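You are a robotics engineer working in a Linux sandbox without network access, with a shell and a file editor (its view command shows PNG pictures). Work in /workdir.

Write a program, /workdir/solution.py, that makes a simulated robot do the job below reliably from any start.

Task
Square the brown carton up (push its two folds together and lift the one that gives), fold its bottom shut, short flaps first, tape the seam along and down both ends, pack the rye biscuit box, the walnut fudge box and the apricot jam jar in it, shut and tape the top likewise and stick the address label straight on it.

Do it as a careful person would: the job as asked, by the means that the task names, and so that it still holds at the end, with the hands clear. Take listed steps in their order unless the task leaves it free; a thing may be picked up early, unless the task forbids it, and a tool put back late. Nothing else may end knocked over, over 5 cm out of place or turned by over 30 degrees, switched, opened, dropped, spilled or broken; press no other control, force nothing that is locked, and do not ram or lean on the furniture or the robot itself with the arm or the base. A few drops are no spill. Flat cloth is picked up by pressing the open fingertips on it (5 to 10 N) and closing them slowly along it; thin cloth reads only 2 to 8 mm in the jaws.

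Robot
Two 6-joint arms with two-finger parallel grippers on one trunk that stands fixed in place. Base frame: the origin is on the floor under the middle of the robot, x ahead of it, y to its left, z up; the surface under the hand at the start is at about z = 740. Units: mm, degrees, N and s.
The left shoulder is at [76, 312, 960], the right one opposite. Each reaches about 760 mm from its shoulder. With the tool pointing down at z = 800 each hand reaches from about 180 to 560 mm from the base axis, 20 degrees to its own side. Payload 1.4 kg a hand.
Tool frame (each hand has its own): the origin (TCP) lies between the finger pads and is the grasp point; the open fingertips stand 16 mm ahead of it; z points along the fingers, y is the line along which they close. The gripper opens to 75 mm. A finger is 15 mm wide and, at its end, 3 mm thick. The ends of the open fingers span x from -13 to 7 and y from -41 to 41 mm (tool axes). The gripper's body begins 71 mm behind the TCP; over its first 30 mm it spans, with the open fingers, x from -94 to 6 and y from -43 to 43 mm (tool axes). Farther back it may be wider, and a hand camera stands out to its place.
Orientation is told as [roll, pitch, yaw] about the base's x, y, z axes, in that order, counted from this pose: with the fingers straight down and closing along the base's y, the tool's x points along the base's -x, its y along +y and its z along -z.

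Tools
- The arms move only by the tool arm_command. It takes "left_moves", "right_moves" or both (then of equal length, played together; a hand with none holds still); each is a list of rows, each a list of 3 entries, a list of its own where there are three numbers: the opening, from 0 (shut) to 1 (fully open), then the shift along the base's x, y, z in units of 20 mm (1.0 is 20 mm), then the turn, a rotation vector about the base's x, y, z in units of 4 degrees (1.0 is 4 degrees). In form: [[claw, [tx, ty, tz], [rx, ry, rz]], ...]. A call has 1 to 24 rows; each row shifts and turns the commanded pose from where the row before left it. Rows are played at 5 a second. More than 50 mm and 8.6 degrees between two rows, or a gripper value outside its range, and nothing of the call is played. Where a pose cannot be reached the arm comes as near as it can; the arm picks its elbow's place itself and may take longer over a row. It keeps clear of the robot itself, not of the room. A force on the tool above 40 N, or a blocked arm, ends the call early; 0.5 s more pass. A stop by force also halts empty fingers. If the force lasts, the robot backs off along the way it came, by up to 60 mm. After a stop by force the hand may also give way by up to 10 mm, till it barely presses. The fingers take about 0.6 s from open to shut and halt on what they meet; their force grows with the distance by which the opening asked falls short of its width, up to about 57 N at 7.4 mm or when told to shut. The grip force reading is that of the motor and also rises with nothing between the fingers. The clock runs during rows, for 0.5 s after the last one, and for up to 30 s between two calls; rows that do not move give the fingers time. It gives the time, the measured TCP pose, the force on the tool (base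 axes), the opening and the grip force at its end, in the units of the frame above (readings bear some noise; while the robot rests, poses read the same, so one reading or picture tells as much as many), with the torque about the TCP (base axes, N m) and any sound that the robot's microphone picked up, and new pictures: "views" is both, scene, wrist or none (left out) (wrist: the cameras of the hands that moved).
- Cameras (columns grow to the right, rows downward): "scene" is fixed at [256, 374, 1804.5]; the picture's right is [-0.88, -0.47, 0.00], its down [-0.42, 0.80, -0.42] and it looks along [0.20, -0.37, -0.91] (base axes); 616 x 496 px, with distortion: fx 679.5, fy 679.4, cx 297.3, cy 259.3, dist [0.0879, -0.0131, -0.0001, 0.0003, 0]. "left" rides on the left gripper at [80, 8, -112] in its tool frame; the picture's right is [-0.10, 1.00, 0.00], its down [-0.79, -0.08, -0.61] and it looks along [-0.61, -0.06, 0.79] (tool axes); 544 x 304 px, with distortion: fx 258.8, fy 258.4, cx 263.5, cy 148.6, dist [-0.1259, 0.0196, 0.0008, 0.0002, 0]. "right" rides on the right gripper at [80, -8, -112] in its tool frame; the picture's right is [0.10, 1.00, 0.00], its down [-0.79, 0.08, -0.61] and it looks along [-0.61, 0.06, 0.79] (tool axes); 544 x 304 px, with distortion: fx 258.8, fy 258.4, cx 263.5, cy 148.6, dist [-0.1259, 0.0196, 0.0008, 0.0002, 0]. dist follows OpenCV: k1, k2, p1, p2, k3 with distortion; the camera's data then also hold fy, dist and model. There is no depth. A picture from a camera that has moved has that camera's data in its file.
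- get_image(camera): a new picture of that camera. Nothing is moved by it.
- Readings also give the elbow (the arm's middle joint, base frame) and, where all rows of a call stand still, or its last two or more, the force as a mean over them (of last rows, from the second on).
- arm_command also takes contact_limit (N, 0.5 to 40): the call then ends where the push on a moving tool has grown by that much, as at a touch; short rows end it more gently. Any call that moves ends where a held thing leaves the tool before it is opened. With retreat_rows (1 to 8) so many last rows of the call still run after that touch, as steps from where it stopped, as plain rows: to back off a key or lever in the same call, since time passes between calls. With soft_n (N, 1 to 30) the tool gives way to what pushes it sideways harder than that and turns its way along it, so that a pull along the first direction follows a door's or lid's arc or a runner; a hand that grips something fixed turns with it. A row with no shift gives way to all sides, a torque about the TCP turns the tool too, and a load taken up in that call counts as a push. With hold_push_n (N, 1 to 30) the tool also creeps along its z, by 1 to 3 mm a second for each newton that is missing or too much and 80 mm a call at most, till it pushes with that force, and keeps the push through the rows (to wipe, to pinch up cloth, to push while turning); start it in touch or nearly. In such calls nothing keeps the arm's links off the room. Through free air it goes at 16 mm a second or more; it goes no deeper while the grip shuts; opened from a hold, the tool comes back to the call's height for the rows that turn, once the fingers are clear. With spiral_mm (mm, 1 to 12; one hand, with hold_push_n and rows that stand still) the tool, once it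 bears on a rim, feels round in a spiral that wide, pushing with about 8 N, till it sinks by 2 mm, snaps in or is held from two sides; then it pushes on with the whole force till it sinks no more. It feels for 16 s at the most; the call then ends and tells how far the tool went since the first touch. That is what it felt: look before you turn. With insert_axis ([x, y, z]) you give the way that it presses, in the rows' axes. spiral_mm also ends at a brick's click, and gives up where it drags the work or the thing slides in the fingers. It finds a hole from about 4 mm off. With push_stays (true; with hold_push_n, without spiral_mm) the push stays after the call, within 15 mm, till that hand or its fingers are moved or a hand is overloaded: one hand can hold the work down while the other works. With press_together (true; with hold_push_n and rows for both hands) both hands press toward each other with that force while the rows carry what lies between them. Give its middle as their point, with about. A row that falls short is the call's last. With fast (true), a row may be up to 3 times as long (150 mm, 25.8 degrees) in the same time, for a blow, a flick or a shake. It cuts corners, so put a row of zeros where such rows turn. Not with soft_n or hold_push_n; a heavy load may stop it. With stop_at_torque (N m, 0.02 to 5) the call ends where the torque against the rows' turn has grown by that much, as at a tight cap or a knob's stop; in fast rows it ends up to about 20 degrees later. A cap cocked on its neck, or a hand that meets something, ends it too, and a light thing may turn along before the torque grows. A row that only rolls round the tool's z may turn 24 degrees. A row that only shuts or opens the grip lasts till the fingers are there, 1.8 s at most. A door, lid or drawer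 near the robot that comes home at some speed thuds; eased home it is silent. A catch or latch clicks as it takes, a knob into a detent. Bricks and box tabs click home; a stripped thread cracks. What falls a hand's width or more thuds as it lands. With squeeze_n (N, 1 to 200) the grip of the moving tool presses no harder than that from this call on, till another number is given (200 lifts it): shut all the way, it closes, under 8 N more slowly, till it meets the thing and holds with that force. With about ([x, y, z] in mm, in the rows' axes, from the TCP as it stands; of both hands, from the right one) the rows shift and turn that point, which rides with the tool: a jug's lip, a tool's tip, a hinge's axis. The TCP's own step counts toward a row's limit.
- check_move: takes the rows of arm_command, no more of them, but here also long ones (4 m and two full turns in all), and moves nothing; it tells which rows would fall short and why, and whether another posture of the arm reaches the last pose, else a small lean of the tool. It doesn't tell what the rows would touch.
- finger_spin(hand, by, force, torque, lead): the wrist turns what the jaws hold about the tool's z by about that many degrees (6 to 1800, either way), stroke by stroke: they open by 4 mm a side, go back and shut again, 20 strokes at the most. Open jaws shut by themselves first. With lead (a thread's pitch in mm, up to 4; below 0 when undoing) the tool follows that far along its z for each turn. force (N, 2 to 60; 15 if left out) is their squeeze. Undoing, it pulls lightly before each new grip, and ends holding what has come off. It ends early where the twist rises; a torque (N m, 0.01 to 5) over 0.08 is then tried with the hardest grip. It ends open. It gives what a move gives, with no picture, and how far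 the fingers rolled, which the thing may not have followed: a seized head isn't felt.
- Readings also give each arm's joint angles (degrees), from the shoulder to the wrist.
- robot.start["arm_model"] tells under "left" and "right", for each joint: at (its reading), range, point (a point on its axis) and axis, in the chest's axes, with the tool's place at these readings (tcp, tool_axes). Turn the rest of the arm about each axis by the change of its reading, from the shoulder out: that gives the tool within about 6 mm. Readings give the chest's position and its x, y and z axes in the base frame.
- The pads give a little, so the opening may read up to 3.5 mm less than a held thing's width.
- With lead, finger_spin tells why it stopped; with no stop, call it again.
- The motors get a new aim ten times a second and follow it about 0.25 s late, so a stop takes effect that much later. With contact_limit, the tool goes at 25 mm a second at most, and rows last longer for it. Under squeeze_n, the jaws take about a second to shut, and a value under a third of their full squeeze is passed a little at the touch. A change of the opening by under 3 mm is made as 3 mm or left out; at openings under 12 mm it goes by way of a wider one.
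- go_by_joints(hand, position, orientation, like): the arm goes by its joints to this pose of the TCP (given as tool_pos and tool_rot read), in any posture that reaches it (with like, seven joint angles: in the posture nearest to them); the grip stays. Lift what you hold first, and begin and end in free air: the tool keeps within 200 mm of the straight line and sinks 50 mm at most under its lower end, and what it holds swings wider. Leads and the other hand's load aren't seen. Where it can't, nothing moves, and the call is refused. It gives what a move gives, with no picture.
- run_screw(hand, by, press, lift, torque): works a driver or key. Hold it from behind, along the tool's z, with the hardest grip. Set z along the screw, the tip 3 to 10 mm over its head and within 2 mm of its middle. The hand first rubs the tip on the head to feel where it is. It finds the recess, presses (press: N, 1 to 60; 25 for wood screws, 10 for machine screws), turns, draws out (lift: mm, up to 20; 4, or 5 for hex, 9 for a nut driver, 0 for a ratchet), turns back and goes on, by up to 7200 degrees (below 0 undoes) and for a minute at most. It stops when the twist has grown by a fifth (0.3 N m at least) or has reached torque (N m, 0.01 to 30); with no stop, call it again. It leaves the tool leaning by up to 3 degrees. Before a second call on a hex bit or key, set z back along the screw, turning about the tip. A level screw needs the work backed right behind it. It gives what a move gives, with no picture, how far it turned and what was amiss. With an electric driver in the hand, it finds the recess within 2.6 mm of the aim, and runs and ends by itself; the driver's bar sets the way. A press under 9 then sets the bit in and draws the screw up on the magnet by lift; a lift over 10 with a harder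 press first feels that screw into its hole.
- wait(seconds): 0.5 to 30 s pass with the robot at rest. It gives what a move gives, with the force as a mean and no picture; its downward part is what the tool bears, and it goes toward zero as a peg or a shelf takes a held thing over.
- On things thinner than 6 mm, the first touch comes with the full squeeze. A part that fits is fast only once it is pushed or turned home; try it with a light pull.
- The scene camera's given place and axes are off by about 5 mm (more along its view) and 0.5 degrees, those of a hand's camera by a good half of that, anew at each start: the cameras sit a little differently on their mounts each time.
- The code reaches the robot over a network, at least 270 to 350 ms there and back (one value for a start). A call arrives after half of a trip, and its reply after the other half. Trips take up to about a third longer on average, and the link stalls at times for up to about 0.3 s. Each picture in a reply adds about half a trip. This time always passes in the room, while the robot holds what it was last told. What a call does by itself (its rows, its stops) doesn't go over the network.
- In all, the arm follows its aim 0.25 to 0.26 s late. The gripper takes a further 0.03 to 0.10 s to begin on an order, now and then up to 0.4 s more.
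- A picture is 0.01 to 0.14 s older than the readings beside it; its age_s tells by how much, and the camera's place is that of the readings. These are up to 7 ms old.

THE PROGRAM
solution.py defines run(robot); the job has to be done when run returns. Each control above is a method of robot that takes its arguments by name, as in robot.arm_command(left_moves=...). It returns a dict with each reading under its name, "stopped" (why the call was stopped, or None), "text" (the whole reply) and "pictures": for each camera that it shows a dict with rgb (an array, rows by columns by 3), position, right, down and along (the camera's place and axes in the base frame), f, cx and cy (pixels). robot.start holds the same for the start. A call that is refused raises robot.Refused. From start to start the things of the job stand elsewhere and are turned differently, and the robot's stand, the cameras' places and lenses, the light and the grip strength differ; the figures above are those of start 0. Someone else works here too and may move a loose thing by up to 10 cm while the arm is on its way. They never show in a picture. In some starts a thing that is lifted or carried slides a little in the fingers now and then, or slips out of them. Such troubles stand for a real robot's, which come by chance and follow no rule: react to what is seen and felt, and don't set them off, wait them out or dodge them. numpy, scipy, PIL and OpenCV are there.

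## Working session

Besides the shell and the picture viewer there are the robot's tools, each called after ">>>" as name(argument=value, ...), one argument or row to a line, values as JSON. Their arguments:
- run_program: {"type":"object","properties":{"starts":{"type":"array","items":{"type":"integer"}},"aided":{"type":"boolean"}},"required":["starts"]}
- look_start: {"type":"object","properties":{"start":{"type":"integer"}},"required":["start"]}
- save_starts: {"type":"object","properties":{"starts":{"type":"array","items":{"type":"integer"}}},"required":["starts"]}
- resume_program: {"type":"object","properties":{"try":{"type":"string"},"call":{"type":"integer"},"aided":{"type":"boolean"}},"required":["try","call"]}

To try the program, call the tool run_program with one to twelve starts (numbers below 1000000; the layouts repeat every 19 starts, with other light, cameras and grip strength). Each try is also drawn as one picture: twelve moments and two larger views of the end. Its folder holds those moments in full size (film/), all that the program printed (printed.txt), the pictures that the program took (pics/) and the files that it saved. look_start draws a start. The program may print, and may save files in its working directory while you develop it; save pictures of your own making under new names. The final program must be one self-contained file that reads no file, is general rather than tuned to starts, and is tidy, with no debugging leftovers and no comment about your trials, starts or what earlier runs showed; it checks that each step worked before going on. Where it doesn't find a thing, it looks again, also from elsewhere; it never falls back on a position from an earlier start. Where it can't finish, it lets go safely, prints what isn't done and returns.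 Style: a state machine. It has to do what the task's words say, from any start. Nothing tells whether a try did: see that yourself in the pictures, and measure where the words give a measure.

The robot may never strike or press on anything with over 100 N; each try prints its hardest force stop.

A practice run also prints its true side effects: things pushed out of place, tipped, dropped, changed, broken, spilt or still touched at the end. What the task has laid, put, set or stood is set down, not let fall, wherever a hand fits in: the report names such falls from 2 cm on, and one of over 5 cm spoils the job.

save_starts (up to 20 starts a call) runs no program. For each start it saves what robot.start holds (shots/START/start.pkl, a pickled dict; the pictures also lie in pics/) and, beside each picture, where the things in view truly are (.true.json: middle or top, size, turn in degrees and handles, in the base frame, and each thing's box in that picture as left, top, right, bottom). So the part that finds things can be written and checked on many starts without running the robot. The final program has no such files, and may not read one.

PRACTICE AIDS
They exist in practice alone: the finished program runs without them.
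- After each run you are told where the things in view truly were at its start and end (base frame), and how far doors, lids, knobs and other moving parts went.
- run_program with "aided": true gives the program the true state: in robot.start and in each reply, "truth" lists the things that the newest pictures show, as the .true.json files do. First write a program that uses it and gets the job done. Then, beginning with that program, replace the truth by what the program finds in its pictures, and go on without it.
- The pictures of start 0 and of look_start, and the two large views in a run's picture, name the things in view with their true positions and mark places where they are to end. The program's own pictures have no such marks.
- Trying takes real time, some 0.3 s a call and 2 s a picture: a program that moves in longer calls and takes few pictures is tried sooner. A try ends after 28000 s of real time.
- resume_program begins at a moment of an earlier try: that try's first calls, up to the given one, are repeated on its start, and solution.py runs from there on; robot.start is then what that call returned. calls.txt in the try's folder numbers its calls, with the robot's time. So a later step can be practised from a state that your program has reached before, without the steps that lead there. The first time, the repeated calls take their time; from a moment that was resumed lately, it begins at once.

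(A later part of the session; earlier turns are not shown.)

```bash
cd /workdir; cat src/b_eyes.py
```

```text
# ---------------------------------------------------------------- the cameras

# How much a pixel looks like each stuff, from its lightness, red over blue and purple over green,
# all as logarithms and counted from the table's.
STUFFS = {
    'card': lambda l, r, p: (ramp(r, .14, .28) * ramp(r, 1.25, 1) * ramp(p, -.42, -.26) * ramp(p, .45, .25)
                             * ramp(l, -2.4, -1.9)),
    'blue': lambda l, r, p: ramp(r, -.13, -.3) * ramp(l, -1.9, -1.5),
    'yellow': lambda l, r, p: ramp(r, .3, .55) * ramp(p, -.2, -.36),
    'gold': lambda l, r, p: ramp(r, .12, .3) * ramp(p, .1, -.05),
    'roll': lambda l, r, p: ramp(r, .45, .7) * ramp(p, .55, .3),
    'red': lambda l, r, p: ramp(r, .25, .45) * ramp(p, .25, .45),
    'dark': lambda l, r, p: ramp(l, -.35, -.6) * ramp(r, .12, 0),
    'white': lambda l, r, p: ramp(l, -.35, 0) * ramp(r, .22, .1),
}
EDGES = [(k, np.roll([0, i, j], k)) for k in range(3) for i in (1, -1) for j in (1, -1)]
FINGERTIPS = np.array([[7, 38.8, 16], [7, -38.8, 16]])
PLAN_STEP, PLAN_CORNER, PLAN_SHAPE = 4, vec(100, -760), (200, 380)


class View:
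    """A picture, its camera, and the arms' readings when it was taken.

    tints collects the table's colour in that camera's pictures.
    """

    def __init__(self, camera, picture, readings, tints, load=0):
        self.camera, self.readings = camera, readings
        self.play = (.5, .02) if camera == 'scene' else vec(.8, .25) * max(1, load / 3.5 - 1)
        self.told = Pose(vec(*picture['position']), np.column_stack([picture[k] for k in ('right', 'down', 'along')]))
        self.eye, self.R = self.told[:2]
        self.K = np.array([[picture['f'], 0, picture['cx']],
                           [0, picture.get('fy', picture['f']), picture['cy']], [0, 0, 1.]])
        self.dist = vec(*picture.get('dist', [0] * 5))
        self.rgb = np.asarray(picture['rgb'])
        self.hands, self.hidden, self.maps = readings, [], {}
        self.smooth = cv2.GaussianBlur(self.rgb.astype(np.float32), (0, 0), .8) + 6
        red, green, blue = np.moveaxis(np.log(self.smooth), -1, 0)
        colour = np.stack([np.log(self.smooth.mean(2)), red - blue, red + blue - 2 * green], -1)
        tints.append(self.table_colour(colour))
        usual = np.median(tints, 0)
        self.colour = (colour - usual - X * np.clip(tints[-1][0] - usual[0], -.25, .25)).astype(np.float32)

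    def table_colour(self, colour):
        grid = np.mgrid[200:700:8, -600:600:8].reshape(2, -1).T
        uv = self.project(np.column_stack([grid, np.full(len(grid), TABLE)]))
        uv = uv[self.inside(uv)].astype(int)
        seen = colour[uv[:, 1], uv[:, 0]] if len(uv) > 300 else colour.reshape(-1, 3)
        light = seen[seen[:, 0] > np.percentile(seen[:, 0], 90) - .6]
        if (light[:, 0] < 5.52).mean() > .1:
            light = light[light[:, 0] < 5.52]
        return np.median(light[light[:, 1] < np.percentile(light[:, 1], 12) + .2], 0)

    def inside(self, uv, border=1):
        return ((uv > border) & (uv < vec(*self.rgb.shape[1::-1]) - 1 - border)).all(-1)

    def project(self, points):
        local = (points - self.eye) @ self.R
        x, y = np.moveaxis(local[..., :2] / np.maximum(local[..., 2:], 1e-3), -1, 0)
        k1, k2, p1, p2, k3 = self.dist
        r = np.minimum(x * x + y * y, 3)
        bent = np.stack([x * k + 2 * p1 * x * y + p2 * (r + 2 * x * x),
                         y * k + 2 * p2 * x * y + p1 * (r + 2 * y * y)], -1)
        return np.where((r < 3)[..., None], bent * np.diag(self.K)[:2] + self.K[:2, 2], -1e4)

    def rays(self, uv):
        flat = cv2.undistortPointsIter(uv.reshape(-1, 1, 2), self.K, self.dist, None, None, (3, 20, 1e-7))
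        rays = np.column_stack([flat.reshape(-1, 2), np.ones(len(flat))]) @ self.R.T
        return rays / norm(rays)[:, None]

    def like(self, stuff):
        if stuff not in self.maps:
            self.maps[stuff] = STUFFS[stuff](*np.moveaxis(self.colour, -1, 0)).astype(np.float32)
        return self.maps[stuff]

    @staticmethod
    def sample(image, uv):
        uv = uv.astype(np.float32)
        return cv2.remap(image, uv[..., 0], uv[..., 1], cv2.INTER_LINEAR, borderMode=cv2.BORDER_REPLICATE)

    def share(self, stuff, points):
        """How much the picture looks like that stuff at the points, as a mean over each row of them."""
        return self.sample(self.like(stuff), self.project(points)).mean(-1)

    def uncovered(self, blocks):
        """1 where the picture shows none of the blocks."""
        mask = np.ones(self.rgb.shape[:2], np.uint8)
        signs = np.array([(i, j, k) for i in (1, -1) for j in (1, -1) for k in (1, -1)])
        for b in blocks:
            local = (b.mid + (signs * b.half) @ b.axes.T - self.eye) @ self.R
            if local[:, 2].max() > 15:
                uv = local[:, :2] / np.maximum(local[:, 2:], 15) * np.diag(self.K)[:2] + self.K[:2, 2]
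                cv2.fillConvexPoly(mask, cv2.convexHull(uv.astype(np.int32)), 0)
        return mask.astype(np.float32)

    def plan(self, image, height, covers=()):
        """The image as seen from straight above at that height, and where it is valid."""
        grid = np.moveaxis(np.indices(PLAN_SHAPE), 0, -1) * PLAN_STEP + PLAN_CORNER
        uv = self.project(np.dstack([grid, np.full(PLAN_SHAPE, height)]))
        valid = self.inside(uv) * self.sample(self.uncovered(self.hidden + list(covers)), uv)
        return self.sample(image, uv), valid.astype(np.float32)

    def cast(self, rays, blocks):
        """The first block that each ray meets (-1 for none), how far off it is and its normal there."""
        mid, axes, half = stacked(blocks)
        origin = np.einsum('bi,bij->bj', self.eye - mid, axes)
        way = (rays @ axes.transpose(1, 0, 2).reshape(3, -1)).reshape(len(rays), -1, 3)
        way = np.where(np.abs(way) < 1e-9, 1e-9, way)
        near, far = -origin / way - half / np.abs(way), -origin / way + half / np.abs(way)
        depth = near.max(2)
        depth = np.where((depth < far.min(2)) & (depth > 0), depth, 1e9)
        first, each = depth.argmin(1), np.arange(len(rays))
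        normal = axes[first, :, near[each, first].argmax(1)]
        return np.where(depth[each, first] < 1e9, first, -1), depth[each, first], normal

    def outline(self, blocks):
        """Samples on the edges that show: their block, place on it, outward normal and the stuff behind."""
        samples = []
        for i, b in enumerate(blocks):
            scale = self.K[0, 0] / max(norm(b.mid - self.eye), 60)
            for k, middle in EDGES if b.stuff in STUFFS else ():
                count = min(int(2 * b.half[k] * scale / 7 + .5), 24)
                samples += [(i, k, *(middle + np.eye(3)[k] * ((2 * j + 1) / count - 1))) for j in range(count)]
        samples = np.array(samples).reshape(-1, 5)
        owner, along, place = samples[:, 0].astype(int), samples[:, 1].astype(int), samples[:, 2:]
        points = points_on(blocks, owner, place)
        uv, depth = self.project(points), norm(points - self.eye)
        tangent = self.project(points + stacked(blocks)[1][owner, :, along]) - uv
        keep = self.inside(uv, 3) & (norm(tangent) * depth / self.K[0, 0] > .3)
        owner, place, uv, depth, tangent = (a[keep] for a in (owner, place, uv, depth, tangent))
        if not len(owner):
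            return owner, place, uv, owner
        normal = tangent[:, ::-1] * (1, -1) / norm(tangent)[:, None]
        everything = blocks + self.hidden
        (a, depth_a, face_a), (b, depth_b, face_b) = (
            self.cast(self.rays(uv + s * .25 * normal), everything) for s in (-1, 1))
        flip = depth_b < depth_a
        normal[flip] *= -1
        a, b = np.where(flip, b, a), np.where(flip, a, b)
        stuffs = np.array([each.stuff for each in everything] + [''])
        mine = ((a == owner) | (b == owner)) & (np.abs(np.minimum(depth_a, depth_b) - depth) < 4)
        shows = (np.abs(depth_a - depth_b) > 3) | (np.abs((face_a * face_b).sum(1)) < .8) | (stuffs[a] != stuffs[b])
        keep = mine & shows & (stuffs[a] == stuffs[owner])
        return owner[keep], place[keep], normal[keep], stuffs[b][keep]

    def evidence(self, uv, normal, inner, outer, reach):
        """For each sample and half pixel along its normal: how much an edge of its kind shows there."""
        steps = np.arange(-reach - 3, reach + 3.1, .5)[None, :, None]
        tangent = normal[:, ::-1] * (1, -1)
        lines = [uv[:, None] + steps * normal[:, None] + k * tangent[:, None] for k in (-2, 0, 2)]

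        def read(image):
            return sum(self.sample(image, line) for line in lines) / 3

        rgb = read(self.smooth)
        change = rgb[:, 8:-4] - rgb[:, 4:-8]
        red, green, blue = np.moveaxis(2 * change / (rgb[:, 8:-4] + rgb[:, 4:-8]), -1, 0)
        slope = np.sqrt((red + green + blue) ** 2 / 9 + 1.5 * (red - blue) ** 2 + .7 * (red + blue - 2 * green) ** 2)
        steep = norm(change)
        peak = ramp(steep / (cv2.dilate(steep, np.ones((1, 7), np.uint8)) + 1e-6), .75, 1)
        edge = peak * slope ** 2 / (slope ** 2 + .11 ** 2)
        for stuff in set(inner):
            like = read(self.like(stuff))
            within, beyond = np.maximum(like[:, 1:-11], like[:, 3:-9]), like[:, 12:]
            fits = np.where((outer == stuff)[:, None], .6 * np.maximum(beyond, .4), 1 - .8 * beyond)
            edge = np.where((inner == stuff)[:, None], edge * within * fits, edge)
        return edge * self.inside(lines[1][:, 6:-6], 2)


def points_on(blocks, owner, place):
    mid, axes, half = stacked(blocks)
    return mid[owner] + np.einsum('nij,nj->ni', axes[owner], place * half[owner])


def fit_edges(view, model, mean, cov, random):
    """Fits the edges of model(x) to the picture, from many starts and from coarse to fine.

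    Gives x, its covariance, and for each edge sample its block and whether it was found.
    """
    root, size = np.linalg.cholesky(cov), len(mean)
    best = np.zeros(size)
    for stage in range(3):
        x = mean + root @ best
        blocks = model(x)
        owner, place, normal, outer = view.outline(blocks)
        if not len(owner):
            return mean, cov, owner, owner > 0
        uv = view.project(points_on(blocks, owner, place))
        nudged = [view.project(points_on(model(x + .01 * column), owner, place)) for column in root.T]
        slopes = np.clip(np.column_stack([((near - uv) * normal).sum(1) * 100 for near in nudged]), -99, 99)
        spread = np.percentile(norm(slopes), 80)
        reach = int(np.clip(spread * .6 / stage, 5, 14) if stage else np.clip(2.5 * spread, 6, 60))
        edge = view.evidence(uv, normal, np.array([b.stuff for b in blocks])[owner], outer, reach)
        steps, each = np.arange(-reach, reach + .1, .5), np.arange(len(owner))
        tries = best + np.vstack([np.zeros(size), random.normal(size=(40, size)) * (.2 / stage if stage else 1)])

        def under(table, shifts):
            column = np.clip(np.rint((shifts + reach) * 2).astype(int), 0, len(steps) - 1)
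            return table[each, column] * (np.abs(shifts) <= reach)

        for blur in [s for s in (9, 6, 4, 4, 2.5, 2.5, 1.6, 1.6, 1, 1, 1) if s <= reach / 2.5]:
            mass, moment = (gaussian_filter1d(e, 2 * blur, mode='constant') * blur * 2.1 for e in (edge, edge * steps))
            shifts = (tries - best) @ slopes.T
            near = under(mass, shifts)
            weight = near / (near + .3) / (2.5 * max(blur / 2, 1)) ** 2
            information = (slopes.T * weight[:, None]) @ slopes + np.eye(size)
            pull = (weight * (under(moment / (mass + 1e-6), shifts) - shifts)) @ slopes - tries
            tries = tries + np.linalg.solve(information, pull[..., None])[..., 0]
        near = under(mass, (tries - best) @ slopes.T)
        winner = np.argmax(np.log(np.minimum(near, 1) + .3).sum(1) / 3 - (tries ** 2).sum(1) / 2)
        best = tries[winner]
    return mean + root @ best, root @ np.linalg.inv(information[winner]) @ root.T, owner, near[winner] > .3


def looking(hand, eye, target, roll):
    """The tool pose that puts the hand's camera at eye and shows the target just past the fingertips."""
    side = SIDE[hand]
    camera = frame(vec(-.43, -.04 * side, .93), x=vec(-.1 * side, 1, 0))
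    along = unit(target - eye)
    R = rot(along, roll) @ frame(along, x=np.cross(along, Z + .01 * X)) @ camera.T
    return Pose(eye - R @ vec(80, 8 * side, -112), R)


# ---------------------------------------------------------------- what is in the room

LONG, WIDE, FLAP = 101., 77., 75.  # from the carton's middle to its hinges; the flaps' length
RIM = {'bottom': 922., 'top': 848.}  # height of the long hinges with that end up
GOODS = {'rye biscuit box': (115, 55, 40), 'walnut fudge box': (105, 52, 36), 'apricot jam jar': (54, 54, 50)}
RYE, FUDGE, JAR = GOODS
COLOURS = {RYE: 'blue', FUDGE: 'yellow', JAR: 'yellow'}
ROLLER = vec(141.5, -50.5, 0)  # from the middle of the gun
HANDLE = vec(-175, 33.5, -5)  # where the hand holds the gun, from the roller
GUN = drum((38, 8, 2), 54, 49, 'roll') + [block((-83, -17, 0), (138, 21, 28), 'red')]
LABEL = vec(0, -30, 75)  # from the foot of the feeder
LEAFLET = [block((0, 76, 128), (450, 40, 305), 'white', rot(X, -27)), block((0, 115, 30), (430, 160, 60), 'white')]


def standing(blocks):
    return lambda x, y, yaw: moved(blocks, vec(x, y, TABLE), rot(Z, yaw))


def carton(skew, upper, lower):
    """Walls and flaps about the carton's middle, in the axes: near end, left side, up.

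    The flaps come in the order near, far, left, right; None leaves them out.
    """
    across = vec(sin(skew), cos(skew), 0)
    blocks = []
    walls = ((X * LONG, across * WIDE, 4), (-X * LONG, across * WIDE, 4),
             (across * WIDE, X * LONG, 0), (-across * WIDE, X * LONG, 0))
    for i, (mid, half, lower_by) in enumerate(walls):
        out = np.cross(unit(half), Z)
        out *= np.sign(out @ mid)
        height = 53 - lower_by
        blocks.append(sheet(mid - half - Z * height, 2 * half, Z * 2 * height))
        for up, angles in ((Z, upper), (-Z, lower)):
            if angles is not None:
                along = half - unit(half) * 2
                blocks.append(sheet(mid - along + up * height, 2 * along,
                                    FLAP * (up * cos(angles[i]) - out * sin(angles[i]))))
    return blocks


def flat_carton():
    blocks = []
    for mid, height, tilt, length, width in ((0, 1.8, 0, 202, 106), (175, 4.3, 2, 152, 98),
                                             (-24.5, 8, 2, 152, 98), (149, 10.8, 0, 202, 106)):
        for size in ((length, width, 3.5), (length - 6, width + 2 * FLAP + 1.5, 3.5)):
            blocks.append(block((mid, 0, height), size, 'card', rot(Y, -tilt)))
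    return blocks


def seam_axes(seam):
    return np.column_stack([heading(seam), heading(seam - 90), Z])


def lying_carton(x, y, yaw, angle, flap):
    axes = np.column_stack([heading(yaw + 180), Z, heading(yaw - 90)])
    middle = vec(x, y, TABLE + 1) + axes @ vec(-cos(angle), sin(angle), 0) * WIDE
    return moved(carton(angle - 90, (0, 0, flap, 0), (0, 0, 0, 0)), middle, axes)


def upright_carton(end):
    legs = (0, 0, 0, 0) if end == 'bottom' else None
    return lambda x, y, seam, skew, *flaps: moved(
        carton(skew, flaps, legs), vec(x, y, RIM[end] - 53), seam_axes(seam))


MODELS = {
    'flat carton': standing(flat_carton()),
    'lying carton': lying_carton,
    'bottom': upright_carton('bottom'),
    'top': upright_carton('top'),
    RYE: standing([block((0, 0, 19.7), (113.5, 53.5, 39.4), 'blue')]),
    FUDGE: standing([block((0, 0, 17.7), (103.5, 50.5, 35.4), 'yellow')]),
    JAR: standing(drum((0, 0, 44.5), 25.5, 10, 'gold') + drum((0, 0, 19), 24.5, 38, 'other')),
    'feeder': standing([block((0, 4, 37), (119, 109, 74), 'dark'), block(LABEL, (70, 105, .4), 'white')]),
    'label': lambda x, y, z, azimuth, dip: [block(vec(x, y, z) - heading(azimuth, dip) * 52.5, (70, .4, 105), 'white',
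                                                  frame(heading(azimuth, dip), x=heading(azimuth - 90)))],
    'gun': standing(moved(GUN, Z * 29, np.eye(3))),
}
# For the search from above: the least score, the turns to try, and patches
# (stuff, height, middle, size, weight of the rim round it).
PATTERNS = {
    'flat carton': (.5, range(-140, -39, 5), [('card', 10, (75, 0), (350, 256), 1)]),
    'leaflet': (.52, range(-126, -53, 3), [('card', 42, (102, 21), (88, 58), 1), ('card', 46, (-98, 24), (84, 58), 1),
                                           ('card', 130, (-45, 66), (80, 56), .5)]),
    'feeder': (.38, range(-140, -39, 10), [('dark', 65, (0, 4), (120, 110), .5), ('white', 75, (0, -20), (64, 80), 1)]),
    'gun': (.38, range(-60, 91, 6), [('roll', 45, (38, 8), (96, 96), .5), ('red', 56, (38, 8), (52, 52), .5),
                                     ('red', 35, (-83, -17), (139, 24), .5)]),
    RYE: (.36, range(-180, 0, 10), [('blue', 30, (30, 0), (58, 60), .3), ('blue', 30, (-30, 0), (58, 60), .3),
                                    ('white', 40, (0, 0), (90, 36), .3)]),
    FUDGE: (.3, range(-180, 0, 10), [('yellow', 28, (27, 0), (54, 57), .3), ('yellow', 28, (-27, 0), (54, 57), .3),
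                                     ('white', 36, (0, 0), (82, 34), .3)]),
    JAR: (.45, [0], [('gold', 48, (0, 0), (46, 46), 1.5), ('yellow', 48, (0, 0), (42, 42), 1.5)]),
}



def search(view, name, covers=()):
    """The places at which the picture looks most like that thing, best first."""
    least, yaws, patches = PATTERNS[name]
    plans = [view.plan(view.like(stuff), TABLE + height, covers) for stuff, height, *_ in patches]
    half = int(max(norm(np.abs(mid) + vec(*size) / 2) for *_, mid, size, _ in patches) / PLAN_STEP) + 8
    grid = np.moveaxis(np.mgrid[-half:half + 1, -half:half + 1], 0, -1) * PLAN_STEP
    scores = []
    for yaw in yaws:
        score = 1
        for (like, valid), (*_, mid, size, rim_weight) in zip(plans, patches):
            out = (np.abs(grid @ rot(Z, yaw)[:2, :2] - mid) - vec(*size) / 2).max(-1)
            within, rim = out < 0, (out > 5) & (out < 20)
            kernel = within / within.sum() - rim_weight * rim / rim.sum()
            match = cv2.filter2D(like * valid, -1, kernel.astype(np.float32), borderType=cv2.BORDER_CONSTANT)
            score = score * np.maximum(match, 0) ** (1 / len(patches))
        scores.append(score)
    best, which = np.max(scores, 0), np.argmax(scores, 0)
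    places = []
    for _ in range(3):
        i, j = np.unravel_index(best.argmax(), best.shape)
        if best[i, j] > least:
            places.append(vec(*(PLAN_CORNER + vec(i, j) * PLAN_STEP), yaws[which[i, j]]))
        cv2.circle(best, (int(j), int(i)), 14, 0, -1)
    return places


def search_outline(view, model, state, covers):
    """The state, shifted and turned to where the model's outline covers the most card."""
    height = np.mean([b.mid[2] for b in model(*state)])
    like, valid = view.plan(view.like('card'), height, covers)
    here = np.rint((state[:2] - PLAN_CORNER) / PLAN_STEP).astype(int)
    best = (0, state)
    for by in range(-32, 33, 8):
        turned = state + by * np.eye(len(state))[2]
        within = 1 - view.plan(view.uncovered(model(*turned)), height)[0]
        within = cv2.getRectSubPix(within, (161, 161), (float(here[1]), float(here[0])))
        kernel = within - .5 * cv2.dilate(within, np.ones((11, 11)))
        match = cv2.filter2D((2 * like - 1) * valid, -1, kernel, borderType=cv2.BORDER_CONSTANT)
        match = cv2.getRectSubPix(match, (65, 65), (float(here[1]), float(here[0]))) * (1 - abs(by) / 800)
        if match.max() > best[0]:
            turned[:2] += (vec(*np.unravel_index(match.argmax(), match.shape)) - 32) * PLAN_STEP
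            best = (match.max(), turned)
    return best[1]


class World:
    """One Gaussian belief about the errors of the cameras and joints and about where the things are."""

    def __init__(self, arms):
        self.arms = arms
        self.random = np.random.default_rng(0)
        self.mean, self.cov, self.slots = np.zeros(0), np.zeros((0, 0)), {}
        self.things, self.fixed = [], []
        self.tints = {camera: [] for camera in ('scene', *HANDS)}
        self.put('scene', np.zeros(6), (5, 5, 8, .5, .5, .5))
        for hand in HANDS:
            self.put(hand, (0, .6, -.7, 1.2, 0, 0), (1, .35, .5, 1, 1.6, 3.5))
            self.put(hand + ' camera', np.zeros(6), (2.5, 2.5, 4, .3, .3, .3))

    def __getitem__(self, name):
        return self.mean[self.slots[name]]

    def spread(self, name):
        return np.sqrt(np.diag(self.cov)[self.slots[name]])

    def put(self, name, value, spread):
        if name not in self.slots:
            self.slots[name] = np.arange(len(value)) + len(self.mean)
            self.mean, self.cov = np.pad(self.mean, (0, len(value))), np.pad(self.cov, (0, len(value)))
        slot = self.slots[name]
        self.mean[slot] = value
        self.cov[slot, :] = self.cov[:, slot] = 0
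        self.cov[slot, slot] = np.square(spread)
        if name in MODELS and name not in self.things:
            self.things.append(name)

    def loosen(self, name, spread):
        slot = self.slots[name]
        self.cov[slot, slot] += np.square(spread)

    def belief(self):
        return self.mean.copy(), self.cov.copy()

    def believe(self, belief):
        size = len(belief[0])
        self.mean[:size], self.cov[:size, :size] = belief
        self.cov[:size, size:] = self.cov[size:, :size] = 0

    def forget(self, *names):
        self.things = [name for name in self.things if name not in names]

    @contextmanager
    def without(self, *names):
        things = self.things
        self.forget(*names)
        yield
        self.things = things

    def blocks(self, *but):
        return self.fixed + [b for name in self.things if name not in but for b in MODELS[name](*self[name])]

    def shoot(self, camera):
        picture = self.arms.robot.get_image(camera=camera)['pictures'][camera]
        load = norm(self.arms.force(camera)) if camera in HANDS else 0
        return View(camera, picture, {hand: self.arms.reading(hand) for hand in HANDS}, self.tints[camera], load)

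    def aim(self, view):
        """Sets the view's camera right; gives how its shift and turn depend on the belief."""
        camera, slopes = view.camera, np.zeros((6, len(self.mean)))
        view.hands = {hand: offset_pose(hand, reading, self[hand])._replace(grip=reading.grip)
                      for hand, reading in view.readings.items()}
        view.hidden = [b for hand in HANDS if hand != camera for b in arm_blocks(hand, view.hands[hand], 14)]
        view.eye, view.R = view.told[:2]
        mount = camera
        if camera in HANDS:
            mount, read, true = camera + ' camera', view.readings[camera], view.hands[camera]
            change = true.R @ read.R.T
            view.eye, view.R = true.p + change @ (view.eye - read.p), change @ view.R
            view.hidden += arm_blocks(camera, true, 6)[:11]
            points, axes = (part[0] for part in chain(camera, solve(camera, true.p, true.R)[0])[2:])
            slopes[:, self.slots[camera]] = np.vstack([np.radians(np.cross(axes, view.eye - points)).T, axes.T])
        slopes[:, self.slots[mount]] = np.kron(np.eye(2), view.R)
        view.eye, view.R = view.eye + view.R @ self[mount][:3], view.R @ turn(self[mount][3:])
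        return slopes

    def update(self, slopes, cov, change, cov_after):
        gain = self.cov @ slopes.T @ np.linalg.inv(cov)
        self.mean = self.mean + gain @ change
        self.cov = self.cov - gain @ (cov - cov_after) @ gain.T

    def observe(self, view, names, trial=False):
        """Refines the belief by the things' edges; gives for each how many were found, and of how many."""
        slopes = np.vstack([self.aim(view)] + [np.eye(len(self.mean))[self.slots[name]] for name in names])
        view.hidden += self.blocks(*names)
        mean = np.concatenate([np.zeros(6)] + [self[name] for name in names])
        cov = slopes @ self.cov @ slopes.T + np.diag(np.r_[np.repeat(view.play, 3) ** 2, np.full(len(mean) - 6, 1e-6)])
        cuts = np.cumsum([6] + [len(self.slots[name]) for name in names])

        def parts(x):
            return [MODELS[name](*x[a:b]) for name, a, b in zip(names, cuts, cuts[1:])]

        def seen(x):
            back = turn(-x[3:6])
            return moved(sum(parts(x), []), view.eye - back @ (view.eye + x[:3]), back)

        x, cov_after, owner, found = fit_edges(view, seen, mean, cov, self.random)
        if not trial:
            self.update(slopes, cov, x - mean, cov_after)
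            view.eye, view.R = view.eye + x[:3], turn(x[3:6]) @ view.R
        whose = np.repeat(np.arange(len(names)), [len(part) for part in parts(x)])[owner]
        return {name: (int(found[whose == i].sum()), int((whose == i).sum())) for i, name in enumerate(names)}

    def count_edges(self, name, views):
        return np.sum([self.observe(view, [name], trial=True)[name] for view in views], 0)

    def locate(self, view, name, spread=(10, 10, 6)):
        """Looks for a thing where it was and wherever it seems to be; tells whether it was found."""
        self.aim(view)
        known = name in self.things
        before = self.belief()
        places = [self[name]] if known else []
        if name in PATTERNS:
            places += search(view, name, self.blocks(name))
        else:
            places.append(search_outline(view, MODELS[name], self[name], self.blocks(name)))
        best = (4, None)
        for place in places:
            self.put(name, place, spread)
            found, count = self.observe(view, [name], trial=True)[name]
            if found > .3 * count and found > best[0] * 1.1:
                best = (found, place)
        if best[1] is not None:
            self.put(name, best[1], spread)
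            self.observe(view, [name])
        elif known:
            self.believe(before)
        else:
            self.forget(name)
        return best[1] is not None

    def touch_table(self, hand):
        """Refines the belief by the fact that the hand's lowest fingertip is on the table."""
        reading = self.arms.reading(hand)
        q = solve(hand, reading.p, reading.R)[0] + self[hand]
        p, R, points, axes = (part[0] for part in chain(hand, q))
        tip = p + R @ tip_corner(R, -Z, reading.grip)
        slopes = np.zeros((1, len(self.mean)))
        slopes[0, self.slots[hand]] = np.radians(np.cross(axes, tip - points)[:, 2])
        miss = TABLE - tip[2] - .07 * self.arms.force(hand)[2]
        if abs(miss) < 5:
            self.update(slopes, slopes @ self.cov @ slopes.T + .2, vec(miss), np.zeros((1, 1)))

    def measure_fingertips(self, hand, views):
        """Finds how the camera sits on the hand from where the open fingertips show."""
        view, slot = views[0], self.slots[hand + ' camera']
        lightest = np.max([v.colour[..., 0] for v in views], 0)
        for tip in FINGERTIPS:
            slopes = self.aim(view)
            slopes[:, self.slots[hand]] = 0
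            point = view.hands[hand].p + view.hands[hand].R @ tip
            uv = view.project(point)
            u, v = np.rint(uv).astype(int) - 16
            window = np.exp(lightest[v:v + 32, u:u + 32])
            low, high = np.percentile(window, (3, 70))
            dark = window < (low + high) / 2
            rows = np.nonzero(dark.sum(1) >= 2)[0]
            if high < 1.6 * low or not 0 < rows[0] < 28:
                continue
            shown = vec(u + np.nonzero(dark[rows[0] + 1])[0].mean(), v + rows[0])
            motions = np.vstack([-np.eye(3), -np.radians(np.cross(np.eye(3), point - view.eye))])
            slopes = (view.project(point + motions) - uv).T @ slopes
            cov = slopes @ self.cov @ slopes.T + .7 * np.eye(2)
            self.update(slopes, cov, shown - uv, np.zeros((2, 2)))

    def settle(self):
        """Hands the joints' offsets to the arms, and takes the cameras as known from now on."""
        for name in ['scene', *HANDS, *(hand + ' camera' for hand in HANDS)]:
            self.put(name, self[name], 1e-3)
        self.arms.offsets = {hand: self[hand] for hand in HANDS}
```

```bash
cd /workdir; cat dev/harness.py; cat dev/dry.py; cat dev/dr.sh
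```

```text
"""development only: runs src/* with truth logging, a watchdog and saved states"""
import sys,os,signal,pickle,time,types,json,traceback,glob,numpy as np
np.set_printoptions(precision=1,suppress=True,linewidth=220)
FILES=('a_arms.py','b_eyes.py','c_poses.py','d_job.py')
def load(folder=None):
    m=types.ModuleType('prog'); sys.modules['prog']=m
    src=''.join(open('/workdir/src/'+f).read() for f in FILES); f=os.path.abspath('prog.py') if folder else '/workdir/v/prog.py'; open(f,'w').write(src)
    exec(compile(src,f,'exec'),m.__dict__); return m
def I(v): return '('+','.join('-' if np.isnan(x) else str(int(round(x))) for x in v)+')'
class Spy:
    def __init__(s,r): s.r=r; s.start=r.start; s.Refused=r.Refused; s.n=0; s.T={}; s.fresh=set(); s.last=r.start; s.log=[]; s.take(r.start)
    def take(s,x):
        if 'left_tool_pos' in x: s.last=x
        if x.get('truth'):
            for t in x['truth']: s.T[t['name'].replace('brown carton ','')]=t
            s.fresh={t['name'].replace('brown carton ','') for t in x['truth']}
        return x
    def __getattr__(s,k):
        f=getattr(s.r,k)
        def g(**kw):
            if s.n>3000: raise SystemExit
            x=f(**kw); s.n+=1
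            odd=[l for l in x['text'].split('\n') if l and not l.startswith(('time_s','left_','right_','chest','stops so far')) and 'joints allow' not in l and not l.startswith('heard: rip') and 'as much as was asked' not in l]
            if k!='get_image' and odd and odd!=['heard: snap']: print(f'   [{s.n}]',[l[:90] for l in odd])
            return s.take(x)
        return g
def watchdog(t):
    def boom(*a): traceback.print_stack(a[1]); print('WATCHDOG'); sys.stdout.flush(); os._exit(1)
    try: signal.signal(signal.SIGVTALRM,boom); signal.setitimer(signal.ITIMER_VIRTUAL,t)
    except Exception as e: print('no watchdog',e)
NAMES={'flat carton':'brown carton','gun':'red tape gun','feeder':'label feeder'}
def true_state(P,T,fresh,name):
    """what the world's state of that name should be"""
    nan=np.nan; now=lambda k:T[k]['now'] if k in fresh else nan
    if name in P.RIM:
        F=[f'{x} {name} flap' for x in (('left','right','back','front') if name=='bottom' else ('right','left','back','front'))]
        ang=[T[k]['now'] for k in ('left wall','right wall') if k in fresh]+[180-T[k]['now'] for k in ('back wall',) if k in fresh]
        if 'brown carton' not in fresh: return np.full(8,nan)
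        c=T['brown carton']; sk=(ang[0]-90 if ang else 0)*(1 if name=='bottom' else -1); seam=(c['yaw']+180)%360 if name=='bottom' else c['yaw']%360
        m=np.array(c['centre'])+P.seam_axes(seam)@[P.sin(sk),P.cos(sk),0]*76
        return np.array([*m[:2],seam,sk if ang else nan,*map(now,F)])
    if name=='label':
        if 'address label' not in fresh: return np.full(5,nan)
        L=T['address label']; az=L['yaw']+90; return np.r_[L['centre']+P.heading(az,L['tilt'])*52.5,az,L['tilt']]
    k='brown carton' if 'carton' in name else NAMES.get(name,name)
    if k not in T: return np.full(5 if name=='lying carton' else 3,nan)
    o=[*T[k]['centre'][:2],T[k]['yaw']]
    return np.array(o+[now('right wall'),now('back bottom flap')] if name=='lying carton' else o)
def key(x): return '%.1f_%.0f_%.0f'%(x['time_s'],x['left_tool_pos'][0],x['right_tool_pos'][1])
class Dev:
    """a job with the truth printed beside what it believes"""
    def __init__(s,robot,resume=None,cpu=1500,spy=(),loud=False):
        s.loud=loud
        watchdog(cpu); s.P=P=load('.'); s.r=r=Spy(robot); s.t0=time.time(); s.views=[]
        if robot.start['time_s']>0:
            num=lambda f:np.array([float(v) for v in f.split('_')[-3:]]); me=num(key(robot.start))
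            hits=[f for f in sorted(glob.glob('/workdir/runs/*/state_*_*_*.pkl')) if (np.abs(num(f[:-4])-me)<(1.2,2.1,2.1)).all()]
            if not hits:
                for f in sorted(glob.glob('/workdir/runs/110*/state_*.pkl')):
                    if key(pickle.load(open(f,'rb'))['job'].arms.reply)==key(robot.start): hits=[f]; break
            hits.sort(key=lambda f:(f.split('/')[-2],os.path.getmtime(f)))
            d=pickle.load(open(hits[-1],'rb')); s.j=j=d['job']; r.n=d['n']; r.T=d['T']; j.arms.robot=r
            new=P.Job(types.SimpleNamespace(start=dict(robot.start,pictures={'scene':s.pack(j.scene)[1]})))
            if 'todo' not in vars(j): j.todo=list(P.TASKS)[(0 if 'bottom' not in j.world.slots else 1 if j.end=='bottom' else 2+len(j.packed)):]
            for old,fresh in ((j,new),(j.arms,new.arms),(j.world,new.world)):
                for k,v in vars(fresh).items(): vars(old).setdefault(k,v)
        else: s.j=j=P.Job(r)
        look,shoot,observe=P.Job.look,P.World.shoot,P.World.observe; s.seen=[]
        def looked(j,name,spread,views,*a,**k):
            s.seen=[]; before=j.world[name]; ok=look(j,name,spread,views,*a,**k); t=true_state(P,r.T,s.fresh,name); e=j.world[name]-t
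            if len(t)==3: e[2]=P.wrap(e[2],180)*(name!=P.JAR)
            line=f' [{r.n}] look {name[:7]} {"%.2f"%ok if ok else "NO"} true{I(t)} err{I(e)} '+' '.join(s.seen[:6]); log.write(line+'\n')
            if not ok or s.loud or np.nanmax(np.r_[0,np.abs(e[:2])])>20: print(line)
            s.fresh=set(); s.views.append((r.n,name,spread,before,j.world[name],t,[s.pack(v) for v in views])); return ok
        s.shots=[]
        def shot(w,c): v=shoot(w,c); s.fresh|=r.fresh; s.shots=s.shots[-5:]+[v]; return v
        def observed(w,v,names,trial=False,**k):
            o=observe(w,v,names,trial,**k)
            if not trial: s.seen.append(v.camera[0]+'%d/%d'%o[names[0]])
            return o
        play=P.Arms.play; log=open('log.txt','w')
        def played(a,tracks,**k):
            try: return play(a,tracks,**k)
            finally:
                M,o=(j.rim().axes,j.rim().middle) if j.end in j.world.things else (np.eye(3),0)
                log.write(f'{r.n} {j.state[:9]} t{a.reply["time_s"]:.0f}'+''.join(f' |{h[0]} {I((a.pose(h).p-o)@M)} e{I((a.pose(h).p-a.goal(h).p)@M)} F{I(a.force(h)@M)} g{a.gap(h):.0f}' for h in tracks)+' '+' '.join(l[7:] for l in a.reply['text'].split('\n') if l.startswith('heard')).replace('rip, ','')+(s.peek() if j.state in spy else '')+'\n'); log.flush()
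        P.Arms.play=played
        lar=P.Job.look_at_roller
        def rolled(j): s.seen=[]; w=j.world; b=(w.mean.copy(),w.cov.copy(),dict(w.slots),list(w.things),w.fixed,j.end,tuple(j.arms.pose('right'))); o=lar(j); pickle.dump((b,[s.pack(v) for v in s.shots[-2:]],s.peek()),open(f'roller_{r.n}.pkl','wb')); log.write(f' [{r.n}] slip {I(o)} {s.peek()}\n'); return o
        P.Job.look_at_roller=rolled
        share=P.View.share
        def shared(v,stuff,pts):
            o=share(v,stuff,pts)
            if len(o)<20: log.write(f' [{r.n}] share {stuff} {np.round(o*100,1)}\n'); s.views.append((r.n,'share',stuff,pts,(v.eye,v.R),None,[s.pack(v)]))
            return o
        P.View.share=shared
        s.fresh=set(); P.Job.look,P.World.shoot,P.World.observe=looked,shot,observed
    @staticmethod
    def pack(v): return (v.camera,dict(position=v.told.p,right=v.told.R[:,0],down=v.told.R[:,1],along=v.told.R[:,2],f=v.K[0,0],fy=v.K[1,1],cx=v.K[0,2],cy=v.K[1,2],dist=v.dist,rgb=v.rgb),{h:tuple(x) for h,x in v.readings.items()})
    def peek(s):
        j,P,r=s.j,s.P,s.r; r.get_image(camera='scene'); o=' ##'; T=r.T; A=j.arms
        if j.end not in j.world.things: return ''
        t=true_state(P,T,r.fresh,j.end); k=j.rim()
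        if not np.isnan(t[0]): s.rim=P.Rim(j.end,*t[:3]); o+=' box'+I(np.r_[(s.rim.middle-k.middle)@k.axes[:,:2],t[2]-k.seam,t[3:]])
        k=getattr(s,'rim',k)
        if j.state=='turn_over' and 'inside' in r.fresh: c=np.array(T['brown carton']['centre']); u=(T['inside']['top']-c)@k.axes; o=f' ## swing {P.atan2(u[0],-u[2]):.0f} side {u[1]:.0f} at{I((c-k.middle*(1,1,0))@k.axes)}'
        if j.state in('pack','pick_goods'): o=' ##'+''.join(f' {n[0]}'+I(np.r_[(T[n]['centre']-k.middle*(1,1,0)-(0,0,740))@k.axes,P.wrap(T[n]['yaw']-k.seam,180)]) for n in P.GOODS if n in r.fresh)
        if 'label' in j.state and 'address label' in r.fresh: L=T['address label']; o+=' label'+I(np.r_[(L['centre']-k.middle)@k.axes,P.wrap(L['yaw']+90-k.seam,180),L['tilt'],np.array(L['foot_top_z'])-848])
        elif A.load['right'] and 'red tape gun' in r.fresh:
            g=T['red tape gun']; h=A.pose('right'); g0=P.gun_grip(np.zeros(3),np.eye(3)); Rg=h.R@g0.R.T; mine=h.p-Rg@g0.p; c=np.array(g['centre'])
            Rg=P.turn(np.degrees(np.cross(P.unit(Rg@[-94,-17,0]),P.unit(g['handles'][0]-c))))@Rg; ro=c+Rg@P.ROLLER
            o+=' roller'+I((ro-k.middle)@k.axes)+' off'+I((ro-mine)@Rg)+' ax'+I(np.degrees(P.held_gun(h)[1][:,2]@k.axes)[::2])
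        return o
    def keep(s):
        a=s.j.arms; reply=a.reply; a.robot=None; a.reply={k:v for k,v in reply.items() if k not in('pictures','truth')}
        try: pickle.dump(dict(job=s.j,n=s.r.n,T=s.r.T),open(f'state_{s.r.n}_{key(s.r.last)}.pkl','wb'))
        finally: a.robot=s.r; a.reply=reply
    def tell(s,tag='',name=None):
        """the true state from a new scene picture"""
        j=s.j; P=s.P; r=s.r; r.get_image(camera='scene'); name=name or [k for k in j.world.things if k in P.RIM or 'carton' in k][0]
        o=f' [{r.n}] {tag} true{I(true_state(P,r.T,r.fresh,name))}'
        if name in P.RIM:
            k=j.rim(); o+=''.join(f' {h[0]}{I((j.arms.pose(h).p-k.middle)@k.axes)}F{I(j.arms.force(h)@k.axes)}' for h in P.HANDS)
        print(o)
    def run(s,until=(),most=60,troubles=6):
        j=s.j; P=s.P; s.troubles=0
        try:
            for _ in range(most):
                if j.state=='done' or j.state in until or (j.state,j.end) in until: break
                st=j.state; j.step(); s.keep()
                if j.state=='recover':
                    print('  TROUBLE',s.r.n,s.peek()); s.troubles+=1
                    if s.troubles>troubles: break
                if st=='tape': print('  taped',j.taped)
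                if st=='survey': print(' survey',*[k[:2]+I(j.world[k]-true_state(P,s.r.T,(),k))[:-1].rsplit(',',1)[0]+')' for k in j.world.things])
                print(f'{s.r.n} {j.state};',end=' ')
        except P.Trouble as e: print('TROUBLE',j.state,repr(e)[:200],traceback.extract_tb(e.__traceback__)[-3:][0].line[:70]); s.tell()
        finally: print('todo',j.todo,f'{time.time()-s.t0:.0f}s cpu {time.process_time():.0f}'); pickle.dump(s.views,open('views.pkl','wb'))
from y8 import *
# dry run of the moves with the truth for eyes
def dry(n,until,verbose=False):
    j=laid(n); start=j.world['flat carton']; r=j.arms.robot; j.parks={h:j.choose_park(h) for h in HANDS}; j.settled=True; j.state='make_room'; j.park(*HANDS); out=[]
    j.fold_gives=lambda s,h:[j.arms.together([s.beside(7,h),s.squeezed(9,30,h),s.squeezed(32,16,h)])]; j.tell_carton=lambda g,v:(j.world.forget('flat carton'),j.world.put(*g[1]),'overbend')[2]; j.check_held=lambda n:None; G=[None]; gg=j.grip_goods; j.grip_goods=lambda n,*a:(G.__setitem__(0,n),out.append(n[0]+I(j.world[n])+str(a[1])) if j.state!='pick_goods' or j.tries['shifted',n] else 0,gg(n,*a))[2]; j.look=lambda *a,**k:True; j.shots=lambda *a:[]; j.look_at_roller=lambda:np.zeros(3); j.world.shoot=lambda c:None; w=[None]; r.r['text']='heard rip'; j.check_there=lambda *a:None; j.lies_inside=lambda n:True; j.shows_paper=lambda *a:True; j.world.observe=lambda *a,**k:None
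    j.arms.gap=lambda h:max(r.r[h+'_finger_gap'],22 if 'gun' in j.state and h=='right' else 52 if j.state in ('pack','pick_goods') and h=='left' else 2.5)
    pose=j.arms.pose; j.arms.pose=lambda h:pose(h)._replace(p=pose(h).p+Z*3.5*(j.state=='overbend'))
    def hook(x):
        A=j.arms; old=A.reply; A.reply=x; st={h:A.pose(h) for h in HANDS}; A.reply=old; B={k:b for k,b in things(j).items() if 'carton' not in k and k not in RIM and not (k=='gun' and 'gun' in j.state) and k!='label' and not (k=='feeder' and j.state=='take_label') and k!=G[0]}
        ld=dict(A.load); A.load['left']=(); s,c=rate(j,[st],B,ld['right']); A.load.update(ld); w[0]=[min(w[0][0],(s[0],*s[2:],r.rows)),min(w[0][1],(c[0],*c[2:],r.rows))]
    r.hook=hook
    for _ in range(60):
        if j.state=='done' or j.state in until: break
        st=j.state; G[0]=None; w[0]=[(99,),(99,)]; t=time.time()
        try: j.step()
        except Trouble as e: out.append(f'{st} TROUBLE {e}'); break
        j.taped=True
        if j.state=='recover': break
        if verbose or w[0][0][0]<2 or w[0][1][0]<3: out.append(f'{st}:{w[0][0]}{w[0][1]}')
    out.append(I(j.world['flat carton']-start)); return j,out
if __name__=='__main__':
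    for n in eval(sys.argv[1]):
        j,o=dry(n,sys.argv[2:]); print(n,len(j.todo),j.place,j.arms.robot.rows,*o,*[k[0]+I(j.world[k]) for k in GOODS if (abs(j.world[k]-laid(n).world[k])>1).any()],flush=True)
f(){ sed 's/fold_[a-z]*:([^)]*)([-0-9]*, .l., .fing., .arm., [0-9]*)//g; s/put_gun_down:([^)]*)([^)]*table[^)]*)//g; s/tape:([^)]*)([^)]*body., .body[^)]*)//g' | tr -d "'" | sed 's/, /,/g; s/  */ /g' | cut -c1-700; }
timeout 560 python dry.py "$1" $3 > /tmp/d1.txt 2>&1 &
timeout 560 python dry.py "$2" $3 > /tmp/d2.txt 2>&1; wait; cat /tmp/d1.txt /tmp/d2.txt | f
```

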